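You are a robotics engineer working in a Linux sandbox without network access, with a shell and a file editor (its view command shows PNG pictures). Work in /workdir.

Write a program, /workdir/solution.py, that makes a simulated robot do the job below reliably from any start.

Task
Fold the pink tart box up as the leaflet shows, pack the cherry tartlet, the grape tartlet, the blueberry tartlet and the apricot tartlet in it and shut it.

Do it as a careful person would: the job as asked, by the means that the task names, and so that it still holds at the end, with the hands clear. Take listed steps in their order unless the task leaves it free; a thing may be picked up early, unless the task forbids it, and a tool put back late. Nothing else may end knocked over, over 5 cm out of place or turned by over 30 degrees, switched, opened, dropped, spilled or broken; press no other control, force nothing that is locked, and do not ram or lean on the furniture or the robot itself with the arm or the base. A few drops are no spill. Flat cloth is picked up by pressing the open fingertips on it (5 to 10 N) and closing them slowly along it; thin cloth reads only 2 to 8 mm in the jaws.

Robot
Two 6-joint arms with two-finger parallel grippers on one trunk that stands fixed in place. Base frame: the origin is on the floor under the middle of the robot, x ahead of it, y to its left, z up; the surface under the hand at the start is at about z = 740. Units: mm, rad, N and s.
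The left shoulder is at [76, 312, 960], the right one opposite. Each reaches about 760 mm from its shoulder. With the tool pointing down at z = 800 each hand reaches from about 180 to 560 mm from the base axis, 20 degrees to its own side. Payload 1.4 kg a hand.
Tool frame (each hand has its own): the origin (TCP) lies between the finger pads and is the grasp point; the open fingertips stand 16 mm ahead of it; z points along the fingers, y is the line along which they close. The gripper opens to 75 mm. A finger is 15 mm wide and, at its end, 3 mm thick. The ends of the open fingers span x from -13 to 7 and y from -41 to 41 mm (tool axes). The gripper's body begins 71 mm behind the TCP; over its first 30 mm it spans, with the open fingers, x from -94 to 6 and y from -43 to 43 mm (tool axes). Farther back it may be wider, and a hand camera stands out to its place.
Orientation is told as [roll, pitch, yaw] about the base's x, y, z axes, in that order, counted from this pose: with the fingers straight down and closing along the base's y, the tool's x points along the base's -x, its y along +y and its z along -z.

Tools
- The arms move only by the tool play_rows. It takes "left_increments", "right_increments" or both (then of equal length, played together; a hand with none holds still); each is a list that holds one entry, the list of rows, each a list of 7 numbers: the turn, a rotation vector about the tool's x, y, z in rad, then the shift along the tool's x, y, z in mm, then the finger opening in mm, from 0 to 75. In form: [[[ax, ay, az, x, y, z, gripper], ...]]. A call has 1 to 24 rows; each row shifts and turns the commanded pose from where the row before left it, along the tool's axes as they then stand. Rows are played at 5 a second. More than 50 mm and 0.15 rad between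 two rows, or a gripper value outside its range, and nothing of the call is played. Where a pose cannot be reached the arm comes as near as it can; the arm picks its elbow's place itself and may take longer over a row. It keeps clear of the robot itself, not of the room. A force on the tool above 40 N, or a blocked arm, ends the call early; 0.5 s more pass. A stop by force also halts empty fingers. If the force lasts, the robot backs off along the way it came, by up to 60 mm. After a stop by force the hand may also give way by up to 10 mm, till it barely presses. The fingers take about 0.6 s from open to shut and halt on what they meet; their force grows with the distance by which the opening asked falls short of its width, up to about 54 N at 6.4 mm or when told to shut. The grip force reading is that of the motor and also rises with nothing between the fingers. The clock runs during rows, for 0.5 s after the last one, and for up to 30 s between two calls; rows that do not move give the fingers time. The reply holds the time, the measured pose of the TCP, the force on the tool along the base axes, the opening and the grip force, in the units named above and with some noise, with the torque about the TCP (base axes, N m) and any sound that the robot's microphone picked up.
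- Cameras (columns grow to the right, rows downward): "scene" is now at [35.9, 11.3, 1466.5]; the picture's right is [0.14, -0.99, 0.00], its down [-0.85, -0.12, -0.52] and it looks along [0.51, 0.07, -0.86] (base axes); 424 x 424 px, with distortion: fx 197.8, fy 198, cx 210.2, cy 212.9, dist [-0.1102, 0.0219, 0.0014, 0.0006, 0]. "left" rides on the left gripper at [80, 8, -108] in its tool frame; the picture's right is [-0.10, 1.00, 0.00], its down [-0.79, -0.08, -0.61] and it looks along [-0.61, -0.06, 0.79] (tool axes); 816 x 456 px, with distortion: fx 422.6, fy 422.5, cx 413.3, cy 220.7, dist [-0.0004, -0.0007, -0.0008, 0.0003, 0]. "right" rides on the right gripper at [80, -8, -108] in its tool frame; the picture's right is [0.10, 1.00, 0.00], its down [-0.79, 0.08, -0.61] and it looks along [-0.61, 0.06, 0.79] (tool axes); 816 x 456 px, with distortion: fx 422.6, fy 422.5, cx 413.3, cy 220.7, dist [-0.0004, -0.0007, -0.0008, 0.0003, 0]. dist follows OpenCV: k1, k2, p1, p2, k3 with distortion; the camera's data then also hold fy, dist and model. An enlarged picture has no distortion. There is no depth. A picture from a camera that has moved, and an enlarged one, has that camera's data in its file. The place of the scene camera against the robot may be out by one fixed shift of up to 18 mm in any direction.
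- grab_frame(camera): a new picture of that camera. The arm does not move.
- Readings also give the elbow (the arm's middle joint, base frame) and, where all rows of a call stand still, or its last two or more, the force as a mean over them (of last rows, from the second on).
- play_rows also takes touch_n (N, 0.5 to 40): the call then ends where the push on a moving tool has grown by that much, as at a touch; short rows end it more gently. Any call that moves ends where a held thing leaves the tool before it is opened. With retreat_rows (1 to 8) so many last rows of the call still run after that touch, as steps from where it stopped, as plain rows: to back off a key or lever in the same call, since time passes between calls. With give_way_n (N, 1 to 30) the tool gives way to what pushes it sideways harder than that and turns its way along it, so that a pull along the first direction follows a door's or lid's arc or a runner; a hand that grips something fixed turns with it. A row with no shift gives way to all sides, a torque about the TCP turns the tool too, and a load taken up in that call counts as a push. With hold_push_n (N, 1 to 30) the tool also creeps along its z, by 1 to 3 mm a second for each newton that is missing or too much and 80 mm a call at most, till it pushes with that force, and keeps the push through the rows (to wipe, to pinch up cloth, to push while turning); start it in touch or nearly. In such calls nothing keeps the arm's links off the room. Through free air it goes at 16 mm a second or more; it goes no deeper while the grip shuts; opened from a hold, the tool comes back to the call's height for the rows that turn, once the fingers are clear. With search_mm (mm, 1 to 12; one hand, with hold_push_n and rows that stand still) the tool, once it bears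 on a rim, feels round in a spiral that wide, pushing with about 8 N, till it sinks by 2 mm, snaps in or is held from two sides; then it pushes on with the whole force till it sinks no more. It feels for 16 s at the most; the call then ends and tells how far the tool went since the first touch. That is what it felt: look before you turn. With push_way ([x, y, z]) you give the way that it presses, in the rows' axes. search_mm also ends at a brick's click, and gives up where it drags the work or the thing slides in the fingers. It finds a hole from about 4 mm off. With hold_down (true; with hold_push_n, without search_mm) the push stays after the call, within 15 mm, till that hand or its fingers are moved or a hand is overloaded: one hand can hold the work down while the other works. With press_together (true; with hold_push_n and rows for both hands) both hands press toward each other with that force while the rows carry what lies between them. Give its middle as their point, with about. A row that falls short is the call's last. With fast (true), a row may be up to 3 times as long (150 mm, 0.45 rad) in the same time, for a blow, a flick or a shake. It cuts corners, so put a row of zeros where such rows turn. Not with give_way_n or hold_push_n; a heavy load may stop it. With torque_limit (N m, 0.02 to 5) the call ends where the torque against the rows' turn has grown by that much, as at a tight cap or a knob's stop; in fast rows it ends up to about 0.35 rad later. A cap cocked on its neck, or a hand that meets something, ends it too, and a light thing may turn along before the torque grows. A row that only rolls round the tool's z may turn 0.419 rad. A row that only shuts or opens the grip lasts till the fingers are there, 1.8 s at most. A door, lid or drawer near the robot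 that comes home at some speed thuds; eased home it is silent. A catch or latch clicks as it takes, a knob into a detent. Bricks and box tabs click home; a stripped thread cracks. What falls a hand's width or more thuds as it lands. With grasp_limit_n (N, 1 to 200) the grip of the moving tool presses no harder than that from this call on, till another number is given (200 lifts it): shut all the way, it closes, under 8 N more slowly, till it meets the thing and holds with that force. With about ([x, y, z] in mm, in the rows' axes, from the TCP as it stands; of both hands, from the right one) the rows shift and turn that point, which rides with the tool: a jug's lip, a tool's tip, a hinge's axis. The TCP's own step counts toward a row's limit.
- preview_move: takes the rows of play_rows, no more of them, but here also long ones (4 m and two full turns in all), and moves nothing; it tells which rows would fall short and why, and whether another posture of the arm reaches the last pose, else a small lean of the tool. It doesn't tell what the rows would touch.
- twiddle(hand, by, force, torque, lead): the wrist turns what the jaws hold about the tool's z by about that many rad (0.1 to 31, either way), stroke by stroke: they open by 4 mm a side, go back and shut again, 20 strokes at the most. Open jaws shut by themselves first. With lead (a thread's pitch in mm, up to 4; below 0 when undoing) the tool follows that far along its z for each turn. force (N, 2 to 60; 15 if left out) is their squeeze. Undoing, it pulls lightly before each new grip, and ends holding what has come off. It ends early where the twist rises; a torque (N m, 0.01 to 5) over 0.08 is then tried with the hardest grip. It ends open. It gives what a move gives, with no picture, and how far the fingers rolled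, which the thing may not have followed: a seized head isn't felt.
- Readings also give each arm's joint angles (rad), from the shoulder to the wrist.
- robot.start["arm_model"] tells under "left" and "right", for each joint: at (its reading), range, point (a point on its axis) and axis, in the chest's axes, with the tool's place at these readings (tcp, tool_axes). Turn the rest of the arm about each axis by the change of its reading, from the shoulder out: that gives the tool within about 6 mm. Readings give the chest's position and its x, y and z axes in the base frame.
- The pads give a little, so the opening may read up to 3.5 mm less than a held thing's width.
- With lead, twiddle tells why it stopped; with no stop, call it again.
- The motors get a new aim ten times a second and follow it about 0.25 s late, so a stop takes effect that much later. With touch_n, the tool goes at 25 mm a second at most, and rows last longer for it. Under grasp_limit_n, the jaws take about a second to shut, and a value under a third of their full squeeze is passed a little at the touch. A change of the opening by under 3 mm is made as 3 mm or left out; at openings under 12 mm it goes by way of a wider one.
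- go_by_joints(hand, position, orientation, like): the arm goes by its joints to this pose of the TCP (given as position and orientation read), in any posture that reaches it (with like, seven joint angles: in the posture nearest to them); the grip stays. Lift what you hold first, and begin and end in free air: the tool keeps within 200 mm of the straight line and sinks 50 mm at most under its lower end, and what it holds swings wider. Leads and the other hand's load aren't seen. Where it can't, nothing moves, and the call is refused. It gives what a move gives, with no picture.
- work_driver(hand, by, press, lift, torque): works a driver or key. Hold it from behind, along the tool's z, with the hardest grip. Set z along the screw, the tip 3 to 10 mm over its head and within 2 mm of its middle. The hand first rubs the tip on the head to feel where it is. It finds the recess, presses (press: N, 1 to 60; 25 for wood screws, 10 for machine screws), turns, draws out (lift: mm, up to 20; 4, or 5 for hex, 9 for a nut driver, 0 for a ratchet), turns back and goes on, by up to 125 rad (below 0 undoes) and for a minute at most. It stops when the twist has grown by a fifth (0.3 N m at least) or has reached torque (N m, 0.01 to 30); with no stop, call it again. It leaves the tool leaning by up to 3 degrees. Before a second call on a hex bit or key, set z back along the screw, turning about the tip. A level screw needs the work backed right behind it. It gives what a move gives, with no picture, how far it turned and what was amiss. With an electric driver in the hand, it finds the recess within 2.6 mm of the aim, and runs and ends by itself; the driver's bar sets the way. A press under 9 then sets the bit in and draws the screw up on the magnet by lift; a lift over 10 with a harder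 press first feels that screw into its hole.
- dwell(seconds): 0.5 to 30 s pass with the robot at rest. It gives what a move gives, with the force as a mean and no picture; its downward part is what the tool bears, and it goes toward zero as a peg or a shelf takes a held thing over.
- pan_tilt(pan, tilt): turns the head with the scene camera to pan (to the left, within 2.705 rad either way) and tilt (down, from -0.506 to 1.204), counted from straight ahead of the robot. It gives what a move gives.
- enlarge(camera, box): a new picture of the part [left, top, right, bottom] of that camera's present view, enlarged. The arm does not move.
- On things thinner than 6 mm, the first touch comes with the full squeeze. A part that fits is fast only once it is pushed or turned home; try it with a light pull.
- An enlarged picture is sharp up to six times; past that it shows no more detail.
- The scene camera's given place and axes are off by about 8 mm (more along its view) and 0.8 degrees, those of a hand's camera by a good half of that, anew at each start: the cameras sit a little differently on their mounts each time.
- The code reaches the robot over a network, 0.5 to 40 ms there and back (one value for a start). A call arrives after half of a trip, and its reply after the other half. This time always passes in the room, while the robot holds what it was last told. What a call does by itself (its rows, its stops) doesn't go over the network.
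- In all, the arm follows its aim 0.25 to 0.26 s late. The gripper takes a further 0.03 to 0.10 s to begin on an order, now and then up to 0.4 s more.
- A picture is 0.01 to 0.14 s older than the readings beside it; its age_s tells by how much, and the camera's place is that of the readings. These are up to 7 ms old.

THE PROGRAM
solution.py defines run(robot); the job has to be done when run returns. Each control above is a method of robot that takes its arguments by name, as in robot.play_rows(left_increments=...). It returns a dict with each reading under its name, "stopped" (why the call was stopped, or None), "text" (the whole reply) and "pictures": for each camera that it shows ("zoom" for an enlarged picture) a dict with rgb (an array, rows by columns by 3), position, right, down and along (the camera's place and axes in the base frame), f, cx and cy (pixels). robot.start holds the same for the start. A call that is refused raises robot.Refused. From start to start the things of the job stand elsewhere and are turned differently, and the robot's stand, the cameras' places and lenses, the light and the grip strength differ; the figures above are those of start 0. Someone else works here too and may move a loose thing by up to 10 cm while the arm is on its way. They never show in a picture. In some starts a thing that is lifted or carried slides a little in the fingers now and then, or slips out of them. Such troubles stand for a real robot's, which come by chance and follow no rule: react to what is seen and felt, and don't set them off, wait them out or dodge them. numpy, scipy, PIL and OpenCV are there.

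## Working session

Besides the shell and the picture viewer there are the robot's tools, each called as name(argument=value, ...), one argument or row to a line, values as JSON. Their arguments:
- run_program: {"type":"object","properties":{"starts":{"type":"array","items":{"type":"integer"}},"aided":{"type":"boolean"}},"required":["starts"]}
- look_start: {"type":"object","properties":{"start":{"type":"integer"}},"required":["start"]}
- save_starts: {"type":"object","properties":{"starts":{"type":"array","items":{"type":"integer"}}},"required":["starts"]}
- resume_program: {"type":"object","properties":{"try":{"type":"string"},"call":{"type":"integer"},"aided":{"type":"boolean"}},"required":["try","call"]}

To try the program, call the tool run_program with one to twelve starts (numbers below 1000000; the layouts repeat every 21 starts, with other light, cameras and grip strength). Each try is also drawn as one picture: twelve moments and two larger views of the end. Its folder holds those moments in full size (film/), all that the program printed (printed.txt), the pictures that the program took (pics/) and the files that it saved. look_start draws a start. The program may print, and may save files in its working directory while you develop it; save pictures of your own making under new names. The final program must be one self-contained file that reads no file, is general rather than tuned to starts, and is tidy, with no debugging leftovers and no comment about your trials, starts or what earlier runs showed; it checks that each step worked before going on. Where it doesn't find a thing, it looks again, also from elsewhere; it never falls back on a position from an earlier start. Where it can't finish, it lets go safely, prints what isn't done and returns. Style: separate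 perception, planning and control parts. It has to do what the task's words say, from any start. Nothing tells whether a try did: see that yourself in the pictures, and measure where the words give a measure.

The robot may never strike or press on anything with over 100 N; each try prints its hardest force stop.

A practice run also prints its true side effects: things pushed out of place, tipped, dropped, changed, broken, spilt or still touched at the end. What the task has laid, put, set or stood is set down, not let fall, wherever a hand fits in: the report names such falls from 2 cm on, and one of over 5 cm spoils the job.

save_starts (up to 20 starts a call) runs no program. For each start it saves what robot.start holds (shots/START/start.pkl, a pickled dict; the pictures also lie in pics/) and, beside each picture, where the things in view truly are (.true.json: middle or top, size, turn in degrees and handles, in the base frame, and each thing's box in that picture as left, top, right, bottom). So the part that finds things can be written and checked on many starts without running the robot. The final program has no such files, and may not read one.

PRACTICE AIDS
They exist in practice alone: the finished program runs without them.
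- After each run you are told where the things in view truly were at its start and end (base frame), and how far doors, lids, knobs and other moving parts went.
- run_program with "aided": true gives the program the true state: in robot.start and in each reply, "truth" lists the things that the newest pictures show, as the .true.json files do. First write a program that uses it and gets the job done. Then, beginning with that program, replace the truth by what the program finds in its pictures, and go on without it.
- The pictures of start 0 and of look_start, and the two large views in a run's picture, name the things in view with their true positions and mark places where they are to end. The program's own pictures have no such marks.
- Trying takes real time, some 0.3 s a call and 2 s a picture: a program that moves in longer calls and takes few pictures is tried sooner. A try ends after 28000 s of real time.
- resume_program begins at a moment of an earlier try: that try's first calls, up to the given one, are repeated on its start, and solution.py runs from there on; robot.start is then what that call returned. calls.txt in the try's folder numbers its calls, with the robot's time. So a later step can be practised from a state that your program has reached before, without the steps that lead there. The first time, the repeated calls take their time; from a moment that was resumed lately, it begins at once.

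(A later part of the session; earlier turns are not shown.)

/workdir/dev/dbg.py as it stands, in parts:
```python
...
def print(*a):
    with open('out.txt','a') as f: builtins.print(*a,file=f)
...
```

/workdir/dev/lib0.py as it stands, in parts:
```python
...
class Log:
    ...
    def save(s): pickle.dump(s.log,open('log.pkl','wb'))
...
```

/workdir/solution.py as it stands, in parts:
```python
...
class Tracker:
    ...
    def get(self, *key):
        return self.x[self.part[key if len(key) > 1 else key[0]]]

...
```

```bash
cd /workdir && cat src/e_job.py | sed -n 560,920p
```

```text
    def is_in_box(self, rim):
        return np.abs(self.in_box_axes(rim)[:2]).max() < HALF_WIDTH - 18

    def see_tartlets(self, source, middle, span, with_box=False):
        """Note the tartlets that a camera shows within a span of a place; the packed ones in the box's axes."""
        found = self.eyes.see_tartlets(source, middle, span, with_box)
        for kind, rim in found.items():
            self.loose.pop(kind, None)
            self.packed.pop(kind, None)
            if np.linalg.norm(self.in_box_axes(rim)[:2] - PLACES[kind]) < 21:
                self.packed[kind] = self.in_box_axes(rim)
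            else:
                self.loose[kind] = rim
        return found

    def search_for(self, kind, hand_first):
        def from_head():
            self.park("left")
            areas = (vec(430, 240, TABLE), 300), (box[:3, 3], 220)
            return any(kind in self.see_tartlets("head", middle, span) for middle, span in areas)

        def from_hand():
            for view in (viewing(apply(box, (0, 0, 70)), 0.5, -0.9), *SURVEYS):
                self.motion.travel("left", view, WIDEST, 110)
                if kind in self.see_tartlets("left", vec(420, 100), 400):
                    return True
            return False

        box = self.tracker.box()
        if not (from_hand() or from_head() if hand_first else from_head() or from_hand()):
            raise Failed("it was not found")

    def ways_to(self, rim, lean, opening, kind):
        """For each heading at which the left hand can lean so over a tartlet: the room that it has there."""
        chain, poses = self.arms["left"].chain, self.tracker.panels()
        rims = {**self.loose, **{other: apply(poses["base"], place) for other, place in self.packed.items()}}
        others = [place for other, place in rims.items() if other != kind]
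        straight, ways = np.arctan2(*(rim - chain.points[0])[1::-1]), {}
        for heading in straight + np.arange(-1.5, 1.51, 0.15):
            tools = at_tartlet(rim, lean, heading), at_tartlet(rim, lean, heading, CARRIED), viewing(rim, lean, heading)
            postures = (self.motion.posture("left", tool) for tool in tools)
            reached = (q is not None and chain.margin(q) > 0.12 and q[2] > 0.45 for q in postures)
            if all(map(clears_trunk, tools)) and all(reached):
                ways[heading] = min(room_around(tools[0], opening, poses, others), 10) - abs(heading - straight)
        return ways

    def choose_grasp(self, kind, goal):
        """The hand's lean and its headings for taking a tartlet and for setting it down; None if there is no way."""
        choices = []
        for lean in np.arange(-0.4, 0.66, 0.08):
            setting = self.ways_to(goal, lean, RELEASED, kind)
            taking = setting and self.ways_to(self.loose[kind], lean, 70, kind)
            if taking:
                room = min(max(taking.values()), max(setting.values()))
                choices.append((room - 4 * abs(lean), lean, max(taking, key=taking.get), max(setting, key=setting.get)))
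        return max(choices)[1:] if choices else None

    def choose_move(self, kind):
        """Where a tartlet goes next, and with which grasp: into the box, or first to where another one stood."""
        def in_box():
            return apply(self.tracker.box(), (*PLACES[kind], CARD + TART_HEIGHT))

        free = [spot for spot in self.vacated
                if not self.is_in_box(spot) and all(np.linalg.norm(spot - rim) > 65 for rim in self.loose.values())]
        for goal in (in_box, *(spot.copy for spot in sorted(free, key=lambda spot: abs(spot[0] - 400)))):
            grasp = self.choose_grasp(kind, goal())
            if grasp:
                return goal, *grasp
        return None

    def holds_tartlet(self):
        return self.eyes.carrying and 36 < self.arms["left"].opening < 52

    def check_hold(self):
        if not self.holds_tartlet():
            raise Failed("it slipped out of the fingers")

    def lower_to(self, tool, opening=None, tries=2):
        self.motion.move("left", Step(tool, opening, speed=50), again=0)
        self.motion.settle("left", tool, 1.5, tries)
        if self.motion.tool("left")[2, 3] > tool[2, 3] + 8:
            raise Failed("something is in the way")

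    def land(self, tool):
        """Lower the held tartlet onto its place.  One that has slid in the fingers lands early and is not pushed on."""
        self.motion.move("left", Step(tool, speed=30), again=0)
        if self.motion.tool("left")[2, 3] < tool[2, 3] + 5:
            self.motion.settle("left", tool, 1.8, 2)
        if self.motion.tool("left")[2, 3] > tool[2, 3] + 15:
            raise Failed("something is in the way")

    def take_tartlet(self, kind, lean, heading):
        """Returns whether the tartlet was where it had been seen, and is now held."""
        motion, arm, expected = self.motion, self.arms["left"], self.loose.pop(kind)
        motion.travel("left", viewing(expected, lean, heading), WIDEST)
        for above, span, within in ((24, 140, 28), (0, 60, 8)):
            seen = kind in self.see_tartlets("left", expected, span) and kind in self.loose
            if (not seen or np.linalg.norm(self.loose[kind][:2] - expected[:2]) > within
                    or not clears_trunk(at_tartlet(self.loose[kind] + 6 * EX, lean, heading))):
                return False
            expected = self.loose[kind]
            self.lower_to(at_tartlet(expected, lean, heading, above), 72)
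        motion.squeeze("left", RELEASED)
        for _ in range(3):
            motion.squeeze("left", 0, GENTLE, 7)
            if arm.opening < 49.7:
                break
        self.vacated.append(self.loose.pop(kind))
        self.eyes.carrying = True
        if not self.holds_tartlet():
            raise Failed("the fingers did not close on it")
        return True

    def carry_tartlet(self, hover):
        """Take the held tartlet low over the table, and high over the box's walls, to a pose; let the arm calm down."""
        motion, lifted = self.motion, self.motion.aim("left")
        near_box = np.linalg.norm((lifted - self.tracker.box())[:2, 3]) < 170
        lifted[2, 3] = max(lifted[2, 3], TABLE + TART_HEIGHT + (CARD + CARRIED if near_box else BOARD + 34))
        way = np.linalg.norm((hover - lifted)[:2, 3]) + 1
        motion.move("left", Step(lifted, speed=50))
        motion.regain("left")
        rising = pose(position=-EZ * 10) @ blend(lifted, hover, max(1 - 170 / way, 0))
        risen = pose(position=EZ * 4) @ blend(hover, pose(lifted[:3, :3], (*lifted[:2, 3], hover[2, 3])),
                                              min(130 / way, 1))
        slowing = [Step(blend(risen, hover, share), speed=speed) for share, speed in ((0.6, 80), (0.87, 55), (1, 28))]
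        motion.move("left", Step(rising, speed=110), Step(risen), *slowing)
        motion.call("dwell", seconds=1)
        self.check_hold()

    def set_down_tartlet(self, goal, lean, heading):
        """Bring the held tartlet to where goal tells its rim is to be, and let go of it there."""
        motion = self.motion

        def over_goal(above):
            return at_tartlet(goal(), lean, heading, above)

        self.carry_tartlet(over_goal(CARRIED))
        if self.is_in_box(goal()) and self.eyes.look("left", needed=0.7) < 0.75:
            self.find_box(AT_WHOLE)
            motion.move("left", Step(over_goal(CARRIED), speed=60))
        self.lower_to(over_goal(24), tries=3)
        self.check_hold()
        self.land(over_goal(0))
        motion.squeeze("left", RELEASED, GENTLE, 4)
        self.eyes.carrying = False
        motion.move("left", Step(over_goal(25), speed=40), Step(over_goal(55), speed=70),
                    Step(viewing(goal() + 10 * EZ, lean, heading), WIDEST), grasp_limit_n=200)
        self.see_tartlets("left", goal(), 110, with_box=True)

    def move_tartlet(self, kind, goal, lean, taking, setting):
        """Take a tartlet and set it down; if that is cut short twice, put it back, or at least down."""
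        if not self.take_tartlet(kind, lean, taking):
            return self.motion.squeeze("left", 72)
        for place, heading in ((goal, setting), (goal, setting), (self.vacated[-1].copy, taking)):
            try:
                return self.set_down_tartlet(place, lean, heading)
            except Failed as trouble:
                if not self.holds_tartlet():
                    raise
                print(f"Carrying the {kind} tartlet: {trouble}.")
        self.motion.sink("left", TABLE + BOARD + TART_HEIGHT - 13)
        raise Failed("it could not be set down in its place")

    def pack(self, kind):
        for attempt in range(7):
            if kind not in self.loose and kind not in self.packed:
                self.search_for(kind, hand_first=attempt % 3 == 2)
            if kind in self.packed:
                return
            move = self.choose_move(kind)
            if self.is_in_box(self.loose[kind]) and (attempt > 3 or not move):
                self.packed[kind] = self.in_box_axes(self.loose.pop(kind))
                return
            if not move:
                raise Failed("it is out of reach")
            try:
                self.move_tartlet(kind, *move)
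            except Failed as trouble:
                print(f"Moving the {kind} tartlet: {trouble}.")
                self.loose.pop(kind, None)
                self.eyes.carrying = False
                self.recover("left")

    def pack_all(self):
        if not self.packed:
            self.move_box(PACKING_PLACE, 14)
            self.park("right")
        for kind in TARTLETS:
            try:
                self.pack(kind)
            except Failed as trouble:
                print(f"Packing the {kind} tartlet: {trouble}.")
                self.loose.pop(kind, None)

    # ---- shutting ----

    def facing_flap(self):
        return self.placed((0, 170, 110), leaning(0.95))

    def clamp_box(self):
        """Take the near side wall between the left hand's jaws and press the box onto the table by it."""
        motion = self.motion

        def tool():
            return astride(self.tracker.box(), "near side", np.pi / 2, 40, 33, 0.9, 1)

        motion.travel("left", self.shifted(tool(), vec(0, 25, 45)), 26)
        self.look("left")
        motion.move("left", Step(tool(), speed=60))
        motion.settle("left", tool(), 2)
        motion.squeeze("left", 0, 25, 6)
        motion.move("left", Step(tool(), push=-7 * EZ, rows=3))

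    def unclamp_box(self):
        motion, tool = self.motion, self.motion.tool("left")
        motion.move("left", Step(tool, rows=3))
        motion.squeeze("left", 20)
        motion.move("left", Step(self.shifted(tool, vec(0, 25, 28))), Step(self.shifted(tool, vec(0, 110, 40))),
                    Step(self.facing_flap()))

    def brace_box(self):
        """Press on the front wall's top with the left fingertips, from where a lowered lid leaves them room."""
        self.motion.travel("left", self.facing_flap(), 0)
        self.look("left")
        above, down = (self.placed((0, 83, z), leaning(1.05)) for z in (64, 51))
        self.motion.move("left", Step(above, speed=80))
        self.motion.settle("left", above)
        self.motion.move("left", Step(down, push=-10 * EZ, rows=4))

    def unbrace_box(self):
        tool = self.motion.tool("left")
        self.motion.move("left", Step(self.shifted(tool, 6 * EZ), rows=3), Step(self.shifted(tool, vec(0, 50, 15))),
                         Step(self.facing_flap()))

    def lower_lid(self):
        """Bring the lid most of the way down; the left hand holds the box for as long as it has room."""
        motion, creased = self.motion, self.angle("lid") > 0.3
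        take, leave = (self.brace_box, self.unbrace_box) if creased else (self.clamp_box, self.unclamp_box)
        take()
        steps = plan_lower(self.tracker.box(), self.tracker.angles(), creased)
        held = len(steps) if creased else 14
        motion.travel("right", self.shifted(steps[0].tool, vec(0, -120 if creased else -35, 0)), 0, 190)
        reached = len(motion.follow("right", steps[:held], 10))
        if reached < held:
            motion.retrace("right", steps[:reached + 1])
        leave()
        if reached < held or held + len(motion.follow("right", steps[held:], 10)) < len(steps):
            raise Failed("the lid does not come down")
        self.tracker.expect("back", 1.53, 0.04)
        self.tracker.expect("lid", 1.22, 0.04)
        self.tracker.disturb(6, 0.04, (0, 3, 0))
        self.look("left")

    def on_lid(self, rise, force=1.5):
        return on_lid(self.tracker.box(), self.tracker.angles(), rise, force)

    def lid_rise(self):
        """How steeply the lid slopes up under the right hand's fingers."""
        height = (apply(self.motion.tool("right"), TIP) - apply(self.on_lid(0).tool, TIP))[2]
        return np.arcsin(np.clip(height / LID_LEVER, -1, 1))

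    def guide_flap(self, lowering, leeway):
        """Take the lid down while the left fingers guide its flap.

        Returns whether it came down without thrusting them aside by more than the leeway.
        """
        motion = self.motion
        for pair in lowering:
            motion.play({hand: motion.track_of(hand, [step]) for hand, step in zip(HANDS, pair)}, trimmed=["left"])
            aside = apply(motion.tool("left"), TIP) - apply(motion.aim("left"), TIP)
            if aside @ self.tracker.box()[:3, 1] > leeway:
                return False
            if self.lid_rise() < 0.225:
                break
        return self.lid_rise() < 0.235

    def look_at_flap(self, scans=()):
        self.tracker.expect("lid", np.pi / 2 - self.lid_rise(), 0.04)
        self.eyes.look("left", scans)

    def tuck_flap(self, deeper, scans):
        """Bend the flap in and lead it behind the front wall.  Returns whether it seems to be there."""
        motion = self.motion

        def plan():
            return plan_tuck(self.tracker.box(), self.tracker.angles(), deeper)

        motion.follow("right", [self.on_lid(AJAR)], 6, 2.5)
        motion.move("left", Step(self.shifted(plan()[0][0][0].tool, vec(0, 30, 0)), 60))
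        self.look_at_flap(scans)
        motion.follow_both(plan()[0], 8, 3.5)
        self.tracker.disturb(3, 0.02)
        self.tracker.expect("flap", 1.8, 0.15)
        self.look_at_flap()
        down = self.guide_flap(plan()[1], 5.5 + max(deeper, 0))
        motion.move("right", self.on_lid(self.lid_rise(), 3) if down else self.on_lid(AJAR, 1))
        motion.move("left", Step(self.shifted(motion.aim("left"), vec(0, 60, 10)), rows=4))
        self.tracker.disturb(4, 0.03)
        self.look_at_flap(LID_SCAN)
        return self.angle("back", "lid") > (2.85 if self.angle("flap") > 1.4 else 3.07)

    def press_lid(self):
        """Returns whether the lid went home; if its flap stands on the front wall, the hand stays on it."""
        motion, steps = self.motion, [self.on_lid(rise, 4) for rise in (0.12, 0.05, -0.02, -0.06)]
        motion.follow("right", steps, 8, 2.5)
        if self.lid_rise() > 0.15:
            motion.move("right", self.on_lid(AJAR, 1))
            self.tracker.disturb(4, 0.03)
            self.tracker.expect("flap", 1.1, 0.08)
            return False
        motion.call("dwell", seconds=5)
        tool = motion.tool("right")
        motion.move("right", Step(self.shifted(tool, 3 * EZ), rows=3), Step(self.shifted(tool, vec(0, -90, 110))))
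        motion.call("dwell", seconds=5)
        self.tracker.expect("lid", np.pi / 2, 0.04)
        self.tracker.expect("flap", np.pi / 2, 0.04)
        return True

    def shut(self):
        if self.angle("back", "lid") < 2.8:
            self.tracker.expect("flap", min(self.angle("flap"), 1.1), 0.08)
            if self.angle("back", "lid") < 1.2:
                self.move_box(PACKING_PLACE, 28)
                self.park("right")
            self.lower_lid()
        else:
            self.motion.travel("right", self.on_lid(AJAR).tool, 0, 130)
            if self.press_lid():
                return
            self.motion.travel("left", self.facing_flap())
        for count, deeper in enumerate((2, 4, 0, 6, -2, 3)):
            if self.tuck_flap(deeper, LID_SCAN if count else ()) and self.press_lid():
                return
        raise Failed("the lid's flap does not go in")


def run(robot):
    job = Job(robot)
    tasks = job.tasks()
    for number, task in enumerate(tasks):
        try:
            job.carry_out(*task)
        except Failed as trouble:
            print(f"Could not {task[0]}: {trouble}.")
            print("Not done: " + "; ".join(words for words, *_ in tasks[number:]) + ".")
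            return
    print("The box is folded, packed and shut.")
```

```bash
cd /workdir && cat dev/e.py && cat > dev/peek.py <<'EOF'
import numpy as np
def say(r):
    print({k: r[k] for k in r if k.startswith('left') and 'joint' not in k and 'elbow' not in k})
    for t in r.get('truth') or []:
        if any(w in t['name'] for w in ('front', 'wall top', 'inner')) or t['name']=='pink tart box': print('  ', t['name'][13:], t.get('centre'), t.get('now'), t.get('yaw'), t.get('tilt'))
def run(robot):
    say(robot.start)
    r = robot.enlarge(camera='scene', box=[130, 130, 290, 290]); say(r)
    robot.grab_frame(camera='left'); robot.grab_frame(camera='right')
EOF
cp dev/peek.py solution.py; cat runs/109_start239/pics/342_zoom.json | head -c 600; for s in 232 233 234 235 236 237 238 240 241 243 244; do n=$(grep -n "grab_frame" runs/109_start$s/calls.txt | awk -F'[: ]' '$3>440 && $3<560{printf "%s@%s ",$2,$3}'); echo $s $n; done
```

```text
def exp(J,n):
    tasks=J.tasks()
    for k in range(getattr(J,'stage',0),len(tasks)):
        J.R.verbose=k>0; J.carry_out(*tasks[k]); J.stage=k+1; mark(J,tasks[k][0])
        if k==STOP: raise Failed('stop')
STOP=99
FORCE=False; RETRY=False
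_guide=Job.guide_flap
def forced(self,lowering,leeway):
    """dev only: land the flap's edge on the wall's top"""
    if type(self.R.r).__name__=='Fake': return _guide(self,lowering,leeway)
    if RETRY and not getattr(self,'retried',0):
        self.retried=1; raise Failed('forced retry')
    if not FORCE or getattr(self,'forced',0): return _guide(self,lowering,leeway)
    self.forced=1; m=self.motion; y=0; L=lowering[0][0]
    def edge(): return apply(fold(np.eye(4),{k:np.radians(self.R.ang(k)) for k in ('back','lid','flap')})['flap'],(0,-340,0))
    for rise in (0.36,0.31,0.27,0.24):
        m.play({'left':m.track_of('left',[Step(self.shifted(L.tool,vec(0,10,0)),60,0.6*L.push[:3],50,point=L.point)]),'right':m.track_of('right',[self.on_lid(rise,5)])},trimmed=['left'])
        e=edge(); print('   edge',e.round(1),y)
        if e[2]<53: break
    m.move('right',self.on_lid(0.2,6))
    m.move('left',Step(self.shifted(m.aim('left'),vec(0,30,5)),rows=4))
    print('   edge',edge().round(1),y)
    return True
Job.guide_flap=forced
{"position": [34.2, -7.9, 1464.6], "right": [-0.0967, -0.9953, 0.0], "down": [-0.8639, 0.0839, -0.4967], "along": [0.4944, -0.048, -0.8679], "f": 911.9, "cx": 66.7, "cy": 193.6, "age_s": 0.114}232 259@444.4 294@496.0 306@518.8 322@537.2
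233 264@448.5 302@502.0 315@525.8 331@544.6
234 254@441.0 287@489.5 302@515.0 318@533.8
235 292@480.4 307@505.1 323@523.2 344@552.8
236 265@453.6 298@502.9
237 268@453.9 272@462.5 312@515.9 327@540.7 343@559.0
238 269@448.1 316@514.6 330@538.5 346@556.9
240 273@457.7 303@504.4 341@555.9
241 282@469.0 322@524.4 335@547.4
243 251@447.9 280@494.1 313@541.6
244 282@471.4 311@517.9
```

resume_program(
  try="109_start239",
  call=329,
  aided=true,
)

```text
start 239: the program ran to its end; ended at 529 s after 3 calls; force stops 0; side effects: tart box is still touched; tart box front is still touched; tart box inner is still touched; picture: runs/110_start239/film.png
truly, at the start (base frame, mm): pink tart box middle [460.0, -191.0, 742.0], turned 180.0 degrees; cherry tartlet middle [449.0, 229.0, 762.0], turned 144.0 degrees; pink tart box inside top [460.0, -193.0, 743.0], turned 180.0 degrees; grape tartlet middle [380.0, 280.0, 762.0], turned 167.0 degrees; blueberry tartlet middle [390.0, 149.0, 762.0], turned -170.0 degrees; apricot tartlet middle [321.0, 200.0, 762.0], turned -147.0 degrees; pastry board middle [385.0, 215.0, 746.0], turned 144.0 degrees; pink tart box right front ear middle [354.0, -79.0, 741.0], turned to 0.0 degrees (shut 90.0, open 0.0); pink tart box right side middle [354.0, -191.0, 742.0], turned to -0.0 degrees (shut 90.0, open 0.0); pink tart box front wall middle [460.0, -80.0, 741.0], turned to 0.0 degrees (shut 90.0, open 0.0); pink tart box wall top middle [460.0, -52.0, 741.0], turned to -0.0 degrees (shut 90.0, open 0.0); pink tart box inner wall middle [460.0, -25.0, 741.0], turned to -0.0 degrees (shut 90.0, open 0.0); pink tart box right back ear middle [354.0, -302.0, 742.0], turned to -0.0 degrees (shut 90.0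, open 0.0); pink tart box left front ear middle [566.0, -79.0, 741.0], turned to 0.0 degrees (shut 90.0, open 0.0); pink tart box back wall middle [460.0, -303.0, 742.0], turned to -0.0 degrees (shut 90.0, open 0.0); pink tart box left side middle [566.0, -192.0, 742.0], turned to -0.0 degrees (shut 90.0, open 0.0)
truly, at the end (base frame, mm): pink tart box middle [408.0, -186.0, 741.0], turned 180.0 degrees; pink tart box inside top [408.0, -188.0, 743.0], turned 180.0 degrees; pink tart box inner wall middle [409.0, -121.0, 779.0], turned to 82.9 degrees (shut 90.0, open 0.0); pink tart box front wall middle [409.0, -98.0, 766.0], turned to 87.0 degrees (shut 90.0, open 0.0); pink tart box wall top middle [409.0, -100.0, 793.0], turned to 50.2 degrees (shut 90.0, open 0.0); pink tart box right front ear middle [354.0, -102.0, 768.0], turned to 89.2 degrees (shut 90.0, open 0.0); pink tart box back wall middle [408.0, -298.0, 741.0], turned to 0.0 degrees (shut 90.0, open 0.0); pink tart box left side middle [492.0, -187.0, 766.0], turned to 85.4 degrees (shut 90.0, open 0.0); pink tart box right side middle [325.0, -186.0, 766.0], turned to 85.5 degrees (shut 90.0, open 0.0); pink tart box left back ear middle [493.0, -297.0, 766.0], turned to -3.9 degrees (shut 90.0, open 0.0); pink tart box right back ear middle [315.0, -295.0, 765.0], turned to -20.3 degrees (shut 90.0, open 0.0); pink tart box lid middle [407.0, -404.0, 742.0], turned to -0.0 degrees (shut 90.0, open 0.0); pink tart box left lid wing middle [503.0, -407.0, 742.0], turned to 0.0 degrees (shut 90.0, open 0.0); pink tart box right lid wing middle [311.0, -406.0, 742.0], turned to 0.0 degrees (shut 90.0, open 0.0); pink tart box lid flap middle [407.0, -505.0, 742.0], turned to 0.0 degrees (shut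 90.0, open 0.0); box leaflet middle [737.0, -246.0, 873.0], turned -92.0 degrees
truly, parts that move: pink tart box right front ear turns from 90 (shut) to 0 (open) degrees: 0 at the start, -74.8 to 154.4 on the way, 89.2 at the end; pink tart box right side turns from 90 (shut) to 0 (open) degrees: -0 at the start, -0 to 159.9 on the way, 85.5 at the end; pink tart box front wall turns from 90 (shut) to 0 (open) degrees: 0 at the start, 0 to 93.7 on the way, 87 at the end; pink tart box wall top turns from 90 (shut) to 0 (open) degrees: -0 at the start, -0.2 to 58.8 on the way, 50.2 at the end; pink tart box inner wall turns from 90 (shut) to 0 (open) degrees: -0 at the start, -0 to 83.2 on the way, 82.9 at the end; pink tart box right back ear turns from 90 (shut) to 0 (open) degrees: -0 at the start, -70.2 to -0 on the way, -20.3 at the end; pink tart box left front ear turns from 90 (shut) to 0 (open) degrees: 0 at the start, -19.3 to 148 on the way, 89.2 at the end; pink tart box back wall turns from 90 (shut) to 0 (open) degrees: -0 at the start, -0.8 to 0.1 on the way, 0 at the end
{'left_position': [398.5, -127.2, 775.5], 'left_orientation': [-0.227, -0.363, 0.044], 'left_contact_force': [3.9, -6.1, -6.8], 'left_wrist_torque': [0.06, -0.11, 0.08], 'left_opening': 44.0, 'left_grip_force': 5.2}
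    [408.0, -186.0, 741.0] None 180.0 0
    inner wall [409.0, -121.0, 779.0] 82.9 None None
    front wall [409.0, -98.0, 766.0] 87.0 None None
    wall top [409.0, -100.0, 793.0] 50.3 None None
    right front ear [354.0, -102.0, 768.0] 89.2 None None
    left front ear [463.0, -103.0, 768.0] 89.2 None None
{}
    [408.0, -186.0, 741.0] None 180.0 0
    inner wall [409.0, -121.0, 779.0] 82.9 None None
    front wall [409.0, -98.0, 766.0] 87.0 None None
    wall top [409.0, -100.0, 793.0] 50.3 None None
    right front ear [354.0, -102.0, 768.0] 89.2 None None
    left front ear [463.0, -103.0, 768.0] 89.2 None None
```

```bash
cd /workdir && ls runs/110_start239/pics && python3 -c "
from PIL import Image
import glob
f=sorted(glob.glob('runs/110_start239/pics/*.png'))[-3:]
out=Image.new('RGB',(1632,1100))
for i,n in enumerate(f):
    im=Image.open(n).convert('RGB'); s=min(816/im.width,(640 if i==0 else 456)/im.height); im=im.resize((int(im.width*s),int(im.height*s)))
    out.paste(im,[(0,0),(0,644),(816,644)][i])
out.save('tmp/a.png')
"; sed -n 95,175p solution.py >/dev/null; sed -n 95,172p bak/solution_106_final.py
```

```text
376_zoom.json
376_zoom.png
377_left.json
377_left.png
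378_right.json
378_right.png
# ======================================================================================
# The box
# ======================================================================================

CARD = 3.0
HALF_WIDTH, HALF_LENGTH = 81.5, 86.5


class Panel:
    """One stiff piece of the blank.  Its outline starts and ends on the crease it hangs from."""

    def __init__(self, name, parent, pivot, axis, outline, creases=()):
        self.name, self.parent = name, parent
        self.pivot, self.axis = vec(*pivot, CARD / 2), vec(*axis, 0)
        self.outline = np.array(outline, float)
        self.cuts = [(a, b) for i, (a, b) in enumerate(zip(self.outline, self.outline[1:])) if i not in creases]
        hull = cv2.convexHull(self.outline.astype(np.float32))[:, 0].astype(float)
        self.middle = hull.mean(0)
        normals = unit(np.roll(hull, -1, 0) - hull)[:, ::-1] * [1, -1]
        self.normals = normals * np.sign(((hull - self.middle) * normals).sum(1))[:, None]
        self.limits = (hull * self.normals).sum(1)

    def outside(self, points):
        """How far points of the blank's plane lie outside the panel (below 0 within it)."""
        return (points[..., :2] @ self.normals.T - self.limits).max(-1)


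def make_panels():
    def mirrored(half):
        return half + [(-x, y) for x, y in half[::-1]]

    panels = [
        Panel("base", None, (0, 0), (0, 0), mirrored([(81.5, -86.5), (81.5, 86.5)]), range(3)),
        Panel("front", "base", (0, 86.5), (1, 0), mirrored([(81.5, 86.5), (82.9, 92), (82.9, 136.8)]), [0, 2, 4]),
        Panel("rim", "front", (0, 135.5), (1, 0), mirrored([(78.3, 135.5), (78.3, 142.5)]), range(3)),
        Panel("inner", "rim", (0, 142.5), (1, 0),
              mirrored([(78.3, 142.5), (75.8, 189.8), (62, 189.8), (60.5, 192.7), (29, 192.7), (27.5, 189.8)])),
        Panel("back", "base", (0, -86.5), (-1, 0), mirrored([(81.7, -86.5), (81.7, -135.5)]), [1]),
        Panel("lid", "back", (0, -135.5), (-1, 0), mirrored([(77.7, -135.5), (77.7, -298.5)]), range(3)),
        Panel("flap", "lid", (0, -298.5), (-1, 0), mirrored([(72, -298.5), (61, -340)]))]
    for side, s in (("far", 1), ("near", -1)):
        def placed(points):
            return [(s * x, y) for x, y in points]

        panels += [
            Panel(f"{side} side", "base", (s * 81.5, 0), (0, -s),
                  placed([(81.5, 84), (130.3, 84), (130.3, -84), (81.5, -84)]), [0, 2]),
            Panel(f"{side} front ear", f"{side} side", (0, 83.5), (1, 0),
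                  placed([(84.6, 83.5), (84.6, 143.6), (118, 143.6), (128.4, 123.6), (128.4, 83.5)])),
            Panel(f"{side} back ear", f"{side} side", (0, -83.5), (-1, 0),
                  placed([(85, -83.5), (85, -139.4), (119, -139.4), (128.7, -119.5), (128.7, -83.5)])),
            Panel(f"{side} wing", "lid", (s * 77, 0), (0, -s),
                  placed([(77.7, -142), (85, -144), (93, -150.5), (101, -159), (109, -171), (118.3, -186.5),
                          (118.3, -276.3), (77.7, -291.5)]))]
    return {panel.name: panel for panel in panels}


PANELS = make_panels()
HINGES = [name for name in PANELS if name != "base"]
HELD_BY_TABS = ("front", "rim", "inner", "near side", "far side", "near front ear", "far front ear")

TARTLETS = ("cherry", "grape", "blueberry", "apricot")
TART_RADIUS, TART_HEIGHT, TART_TAPER, BOARD = 26.3, 19.0, 0.35, 12.0


def lineage(name):
    """The hinges that move a panel."""
    return [] if name == "base" else lineage(PANELS[name].parent) + [name]


def fold(base, angles):
    """For each panel the pose that takes it from the flat blank to where it is."""
    poses = {"base": base}
    for name in HINGES:
        panel = PANELS[name]
        poses[name] = poses[panel.parent] @ turn_about(panel.pivot, panel.axis * angles.get(name, 0.0))
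    return poses
```

View /workdir/tmp/a.png

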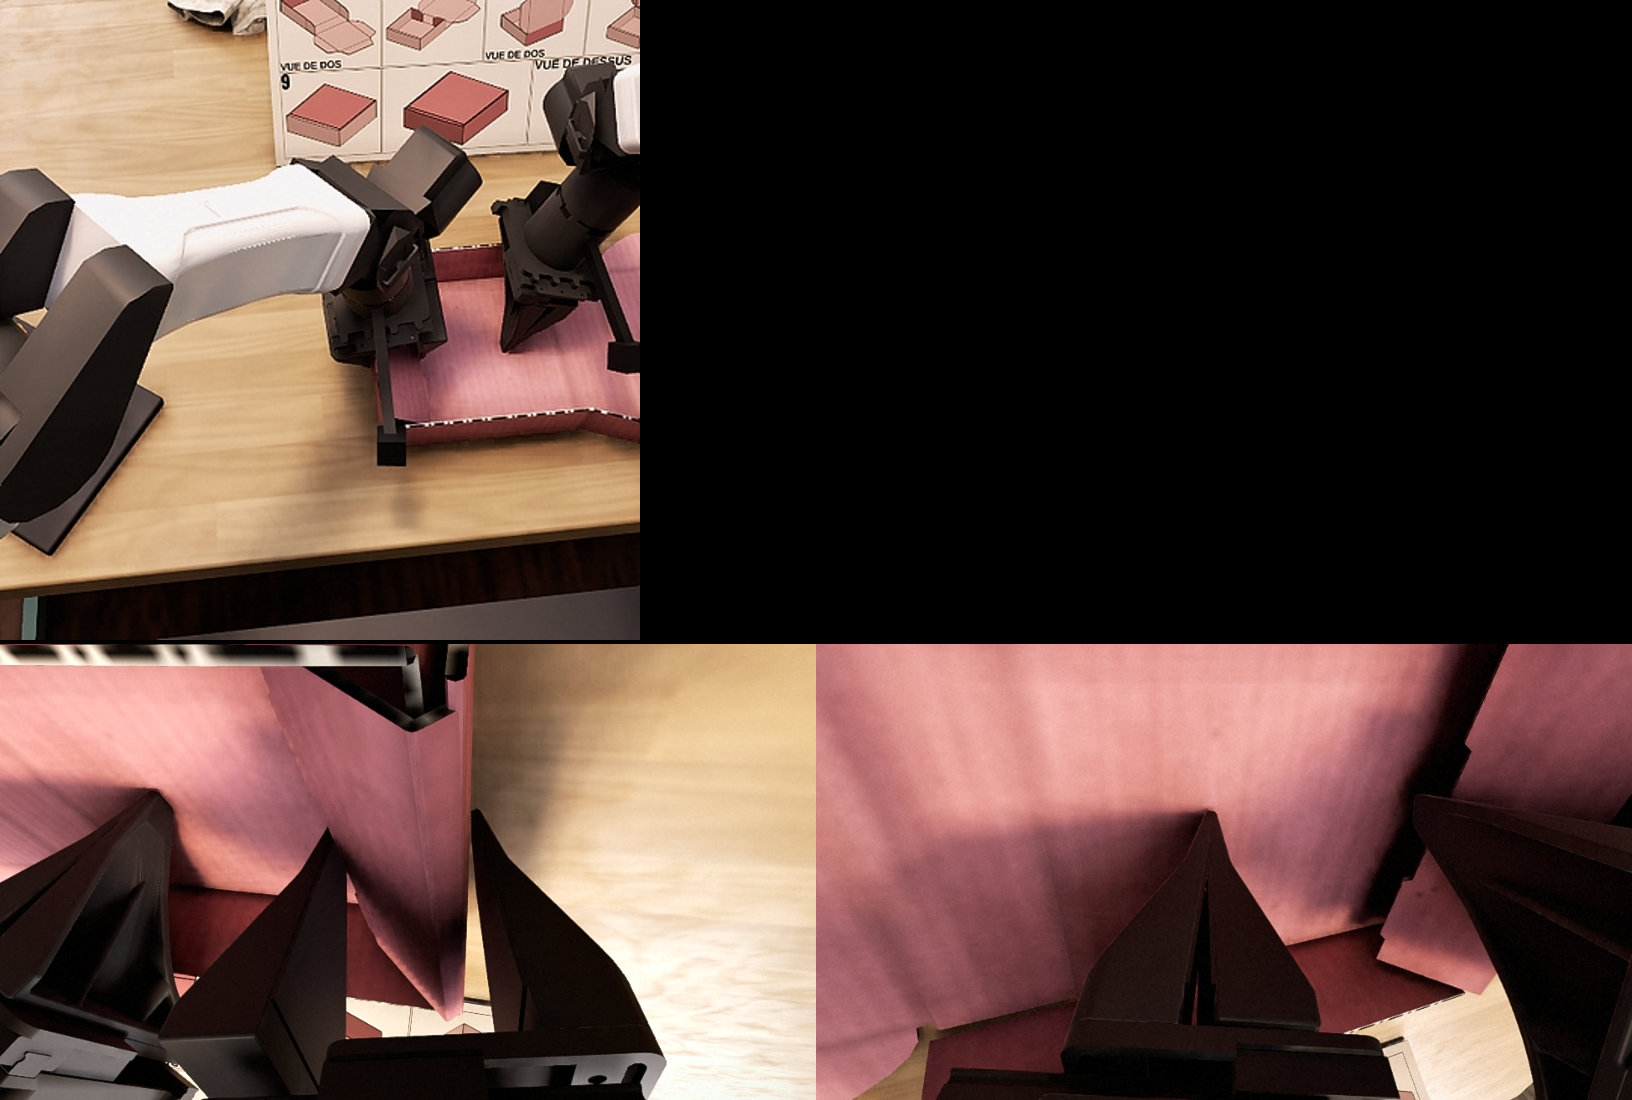

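```bash
cd /workdir && for s in 105_start201 105_start203 107_start224; do echo == $s; awk '/raise the front wall/{p=1} p{print} /lock the front wall/{exit}' runs/$s/out.txt | grep -v SOUND | cut -c1-170 | head -32; done
```

```text
== 105_start201
== CP 285 t=481 raise the front wall | (395,-180,2)y-1 NS=90 FS=85 NFE=87 NBE=-20 FBE=-5 
#287 hold r[1 -34 4] e[1 1 1] F[-0 -1 24] g0/39 | (395,-180,1)y-1 
  look#289 l 0.92 86 err(4,-0,0) 
#290 roll_front l[-5 170 76][-5 186 45] e[-5 1 -1] F[-2 0 2] g35/0 | 
#291 roll_front l[-4 169 76][-5 186 45] e[-4 0 -1] F[-2 2 2] g35/0 | 
#292 roll_front l[-2 146 68][-2 162 37] e[-2 -1 2] F[-4 2 3] g35/0 | front=51 
#293 roll_front l[-1 120 79][-1 136 48] e[-1 -5 -1] F[1 1 -4] g35/0 | NFE=88 front=69 
#294 roll_front l[-2 95 83][-2 112 53] e[-2 -3 -1] F[-4 4 3] g35/0 | NFE=89 FFE=89 front=86 rim=2 
#295 roll_front l[2 87 82][2 104 52] e[2 1 -2] F[-5 4 2] g35/0 | FFE=90 front=90 rim=4 inner=3 
#296 roll_front l[2 83 73][0 109 34] e[1 10 -9] F[-5 7 2] g47/0 | rim=10 inner=8 
#297 roll_front l[1 79 75][1 105 36] e[1 6 -7] F[2 6 -1] g47/0 | NFE=93 FFE=92 rim=14 inner=10 
#298 roll_front l[1 78 75][0 103 36] e[1 5 -7] F[4 4 -2] g47/0 | NFE=99 FFE=97 
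#299 roll_front l[1 76 76][0 101 37] e[1 3 -6] F[-1 8 -2] g47/0 | NFE=102 FFE=99 rim=16 inner=11 
#300 roll_front l[-0 58 86][1 87 45] e[1 -7 8] F[-1 6 -0] g51/0 | NFE=107 FFE=101 rim=30 inner=13 
#301 roll_front l[1 58 85][1 88 44] e[1 -6 7] F[5 0 1] g51/1 | 
#302 roll_front l[-3 66 82][-3 96 41] e[-3 1 4] F[6 -2 2] g51/1 | NFE=96 FFE=94 rim=29 inner=11 
#303 roll_front l[-3 58 73][-3 95 33] e[-3 2 1] F[-4 5 6] g54/1 | NFE=95 rim=44 inner=12 
#304 roll_front l[-3 52 61][-3 94 27] e[-3 1 -5] F[0 0 2] g54/1 | FFE=96 rim=67 
#305 roll_front l[-3 51 55][-3 96 29] e[-3 3 -3] F[0 -1 1] g51/1 | FS=87 NFE=90 FFE=97 rim=78 
#306 roll_front l[-3 51 50][-4 99 30] e[-3 6 -1] F[-1 2 3] g51/0 | FS=89 rim=87 
#307 roll_front l[-4 49 44][-4 94 32] e[-4 3 2] F[-3 4 5] g46/0 | FFE=94 rim=96 
#308 roll_front l[-1 46 39][-1 89 31] e[-1 -1 5] F[-5 6 6] g43/0 | FS=90 FFE=93 rim=98 inner=16 
#309 roll_front l[-1 45 31][-1 88 28] e[-1 -3 4] F[-5 6 6] g44/1 | inner=25 
#310 roll_front l[3 52 24][2 89 22] e[2 -2 4] F[-4 5 5] g37/2 | FFE=92 inner=39 
#311 roll_front l[4 57 15][4 88 15] e[4 -3 1] F[-4 4 5] g31/1 | FFE=90 rim=97 inner=54 
squeeze 12 25.9 10.9 inner=61 
squeeze 22 21.8 18.6 rim=83 inner=79 
squeeze 35 9.0 32.0 rim=69 inner=111 
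squeeze 5 9.3 8.2 rim=71 inner=109 
#316 seat_tabs l[4 80 4][3 90 4] e[-2 1 -5] F[2 -2 20] g10/5 | rim=80 inner=100 
#317 seat_tabs l[5 79 7][5 89 7] e[2 -1 3] F[-1 2 9] g10/5 | 
squeeze 0 29.4 0.0 FFE=90 front=90 
== 105_start203
== CP 281 t=466 raise the front wall | (410,-188,2)y0 NS=90 NFE=89 NBE=-18 FBE=-5 
#283 hold r[-0 -35 4] e[-0 -0 1] F[0 -2 24] g0/39 | (410,-188,1)y0 
  look#285 l 0.92 93c err(2,-8,1) 
#286 roll_front l[1 170 77][1 187 46] e[1 1 -1] F[-0 1 2] g35/0 | 
#287 roll_front l[3 169 77][2 186 46] e[2 0 -0] F[1 1 2] g35/0 | 
#288 roll_front l[-0 147 67][-0 163 36] e[-0 -0 1] F[-3 2 2] g35/0 | front=51 
#289 roll_front l[-1 121 81][-1 137 49] e[-1 -4 1] F[-0 2 -3] g35/0 | front=70 
#290 roll_front l[-2 95 82][-2 112 51] e[-2 -4 -2] F[-4 4 3] g35/0 | FFE=89 front=87 rim=3 
#291 roll_front l[1 88 79][0 105 49] e[0 2 -5] F[-5 5 4] g35/0 | NFE=90 FFE=90 front=90 rim=6 inner=4 
#292 roll_front l[5 80 80][4 105 40] e[4 7 -2] F[-2 7 4] g47/0 | rim=13 inner=10 
#293 roll_front l[4 78 79][3 103 40] e[4 5 -3] F[5 4 1] g47/0 | NFE=93 FFE=92 rim=15 inner=11 
#294 roll_front l[4 68 76][4 100 36] e[4 5 -2] F[-3 8 4] g51/0 | NFE=101 FFE=98 rim=33 
#295 roll_front l[-1 52 64][-1 89 25] e[-1 -4 -8] F[-3 6 4] g54/0 | rim=66 
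#296 roll_front l[-2 53 66][-2 90 26] e[-2 -2 -6] F[6 -2 -1] g54/0 | NFE=96 rim=65 inner=10 
#297 roll_front l[-4 54 66][-5 95 32] e[-4 2 1] F[1 1 0] g54/0 | NFE=90 FFE=97 
#298 roll_front l[-4 52 58][-5 96 32] e[-4 4 1] F[0 2 2] g51/1 | FS=87 rim=78 
#299 roll_front l[-4 51 48][-5 98 29] e[-4 5 -3] F[-4 6 5] g51/0 | FS=90 FFE=95 rim=93 inner=11 
#300 roll_front l[-4 50 45][-4 98 26] e[-4 5 -5] F[5 -3 2] g51/0 | FFE=94 rim=96 inner=12 
#301 roll_front l[-1 45 51][-1 92 31] e[-1 -1 0] F[-2 2 -0] g51/0 | FS=89 FFE=92 rim=90 inner=8 
#302 roll_front l[-2 45 46][-1 90 32] e[-2 -1 3] F[-5 7 3] g47/0 | FS=90 rim=96 inner=9 
#303 roll_front l[-2 47 40][-2 91 32] e[-2 0 5] F[-5 8 5] g44/1 | FFE=92 rim=98 inner=15 
#304 roll_front l[-1 47 36][-1 91 32] e[-1 -1 8] F[-7 10 6] g44/2 | inner=21 
#305 roll_front l[3 47 27][3 90 24] e[3 -1 0] F[-7 7 7] g44/2 | FFE=90 inner=31 
#306 roll_front l[5 53 23][5 90 21] e[5 -0 3] F[-5 9 6] g38/2 | inner=40 
#308 press_again r[0 -32 4] e[-0 -1 1] F[-2 1 25] g0/38 | inner=53 
#309 roll_front l[5 60 19][5 89 19] e[5 -1 5] F[-0 2 5] g29/3 | 
#309 roll_front l[5 60 19][5 89 19] e[5 -1 5] F[-0 2 5] g29/3 | 
#310 roll_front l[-3 60 8][-3 89 8] e[-3 -1 -6] F[3 -3 5] g30/2 | rim=97 inner=58 
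squeeze 12 26.9 10.9 inner=61 
squeeze 22 25.8 18.9 front=90 rim=94 inner=65 
squeeze 35 18.5 27.4 FS=89 front=90 rim=74 inner=94 
squeeze 50 8.7 53.9 (410,-188,1)y0 rim=70 inner=110 
== 107_start224
== CP 257 t=428 raise the front wall | (398,-184,2)y3 NS=90 NFE=89 NBE=-17 FBE=-6 
#259 hold r[1 -35 4] e[1 -0 1] F[2 -1 23] g0/38 | (398,-184,1)y3 
  look#261 l 0.92 98 err(-2,-0,1) 
#262 roll_front l[-2 170 77][-2 187 46] e[-2 1 -0] F[0 0 2] g35/0 | 
#263 roll_front l[-1 169 78][-2 186 47] e[-1 1 0] F[-1 1 2] g35/0 | 
#264 roll_front l[-0 147 66][-0 163 35] e[-0 -0 0] F[-3 2 2] g35/0 | front=50 
#265 roll_front l[1 119 84][1 135 53] e[1 -5 4] F[-0 1 -3] g35/0 | front=71 
#266 roll_front l[-5 96 79][-5 113 49] e[-5 -2 -5] F[-4 4 2] g35/0 | FFE=89 front=86 
#267 roll_front l[3 97 84][3 114 53] e[3 -1 -0] F[-4 3 2] g35/0 | 
#268 roll_front l[-2 89 80][-2 106 50] e[-2 3 -4] F[-3 4 2] g35/0 | FFE=90 front=90 rim=3 
#269 roll_front l[2 83 73][1 109 34] e[2 10 -9] F[-4 7 3] g47/0 | NFE=90 rim=12 inner=8 
#270 roll_front l[2 80 75][2 106 36] e[2 7 -7] F[1 5 -2] g46/0 | NFE=93 FFE=93 rim=14 inner=10 
#271 roll_front l[0 74 80][-0 98 41] e[0 0 -2] F[1 6 -2] g46/0 | NFE=98 FFE=97 rim=18 inner=12 
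#272 roll_front l[-2 59 83][-2 89 42] e[-2 -6 5] F[0 4 -0] g51/0 | NFE=100 rim=33 
#273 roll_front l[-1 61 83][-1 91 42] e[-1 -4 5] F[-1 2 -1] g51/1 | 
#274 roll_front l[-2 56 78][-1 92 39] e[-1 -0 7] F[-5 5 4] g54/0 | rim=41 
#275 roll_front l[-1 49 67][-1 91 33] e[-1 -2 2] F[-4 4 5] g54/1 | NFE=98 FFE=96 rim=58 
#276 roll_front l[-1 47 57][-1 91 30] e[-1 -1 -1] F[0 -0 2] g51/1 | FS=87 NFE=92 rim=74 
#277 roll_front l[-1 47 49][-1 94 29] e[-1 1 -2] F[-4 4 5] g51/1 | FS=89 NFE=90 rim=84 
#278 roll_front l[-2 50 42][-2 95 30] e[-2 4 -0] F[-2 4 4] g47/0 | FS=90 FFE=92 front=88 rim=97 
#279 roll_front l[-0 47 40][-0 90 32] e[-0 0 5] F[-3 7 5] g43/0 | inner=15 
#280 roll_front l[1 47 32][1 90 28] e[1 -1 4] F[-4 7 6] g43/1 | rim=98 inner=24 
#281 roll_front l[3 53 21][3 90 20] e[3 -0 1] F[-4 6 4] g36/2 | inner=42 
#282 roll_front l[4 58 17][4 89 17] e[4 -2 3] F[-4 8 4] g31/2 | FFE=90 inner=52 
squeeze 12 23.4 12.1 rim=96 inner=62 
squeeze 22 22.2 18.9 FS=89 front=90 rim=89 inner=70 
squeeze 35 18.9 29.1 rim=80 inner=84 
squeeze 50 8.7 42.8 rim=69 inner=111 
squeeze 5 9.3 8.3 rim=71 inner=109 
#288 seat_tabs l[-0 80 2][-0 89 2] e[-4 -0 -7] F[1 -2 20] g10/5 | rim=80 inner=100 
#289 seat_tabs l[2 79 4][2 88 4] e[3 -1 2] F[2 -1 12] g10/5 | 
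squeeze 0 29.4 0.1 front=90 inner=99 
```

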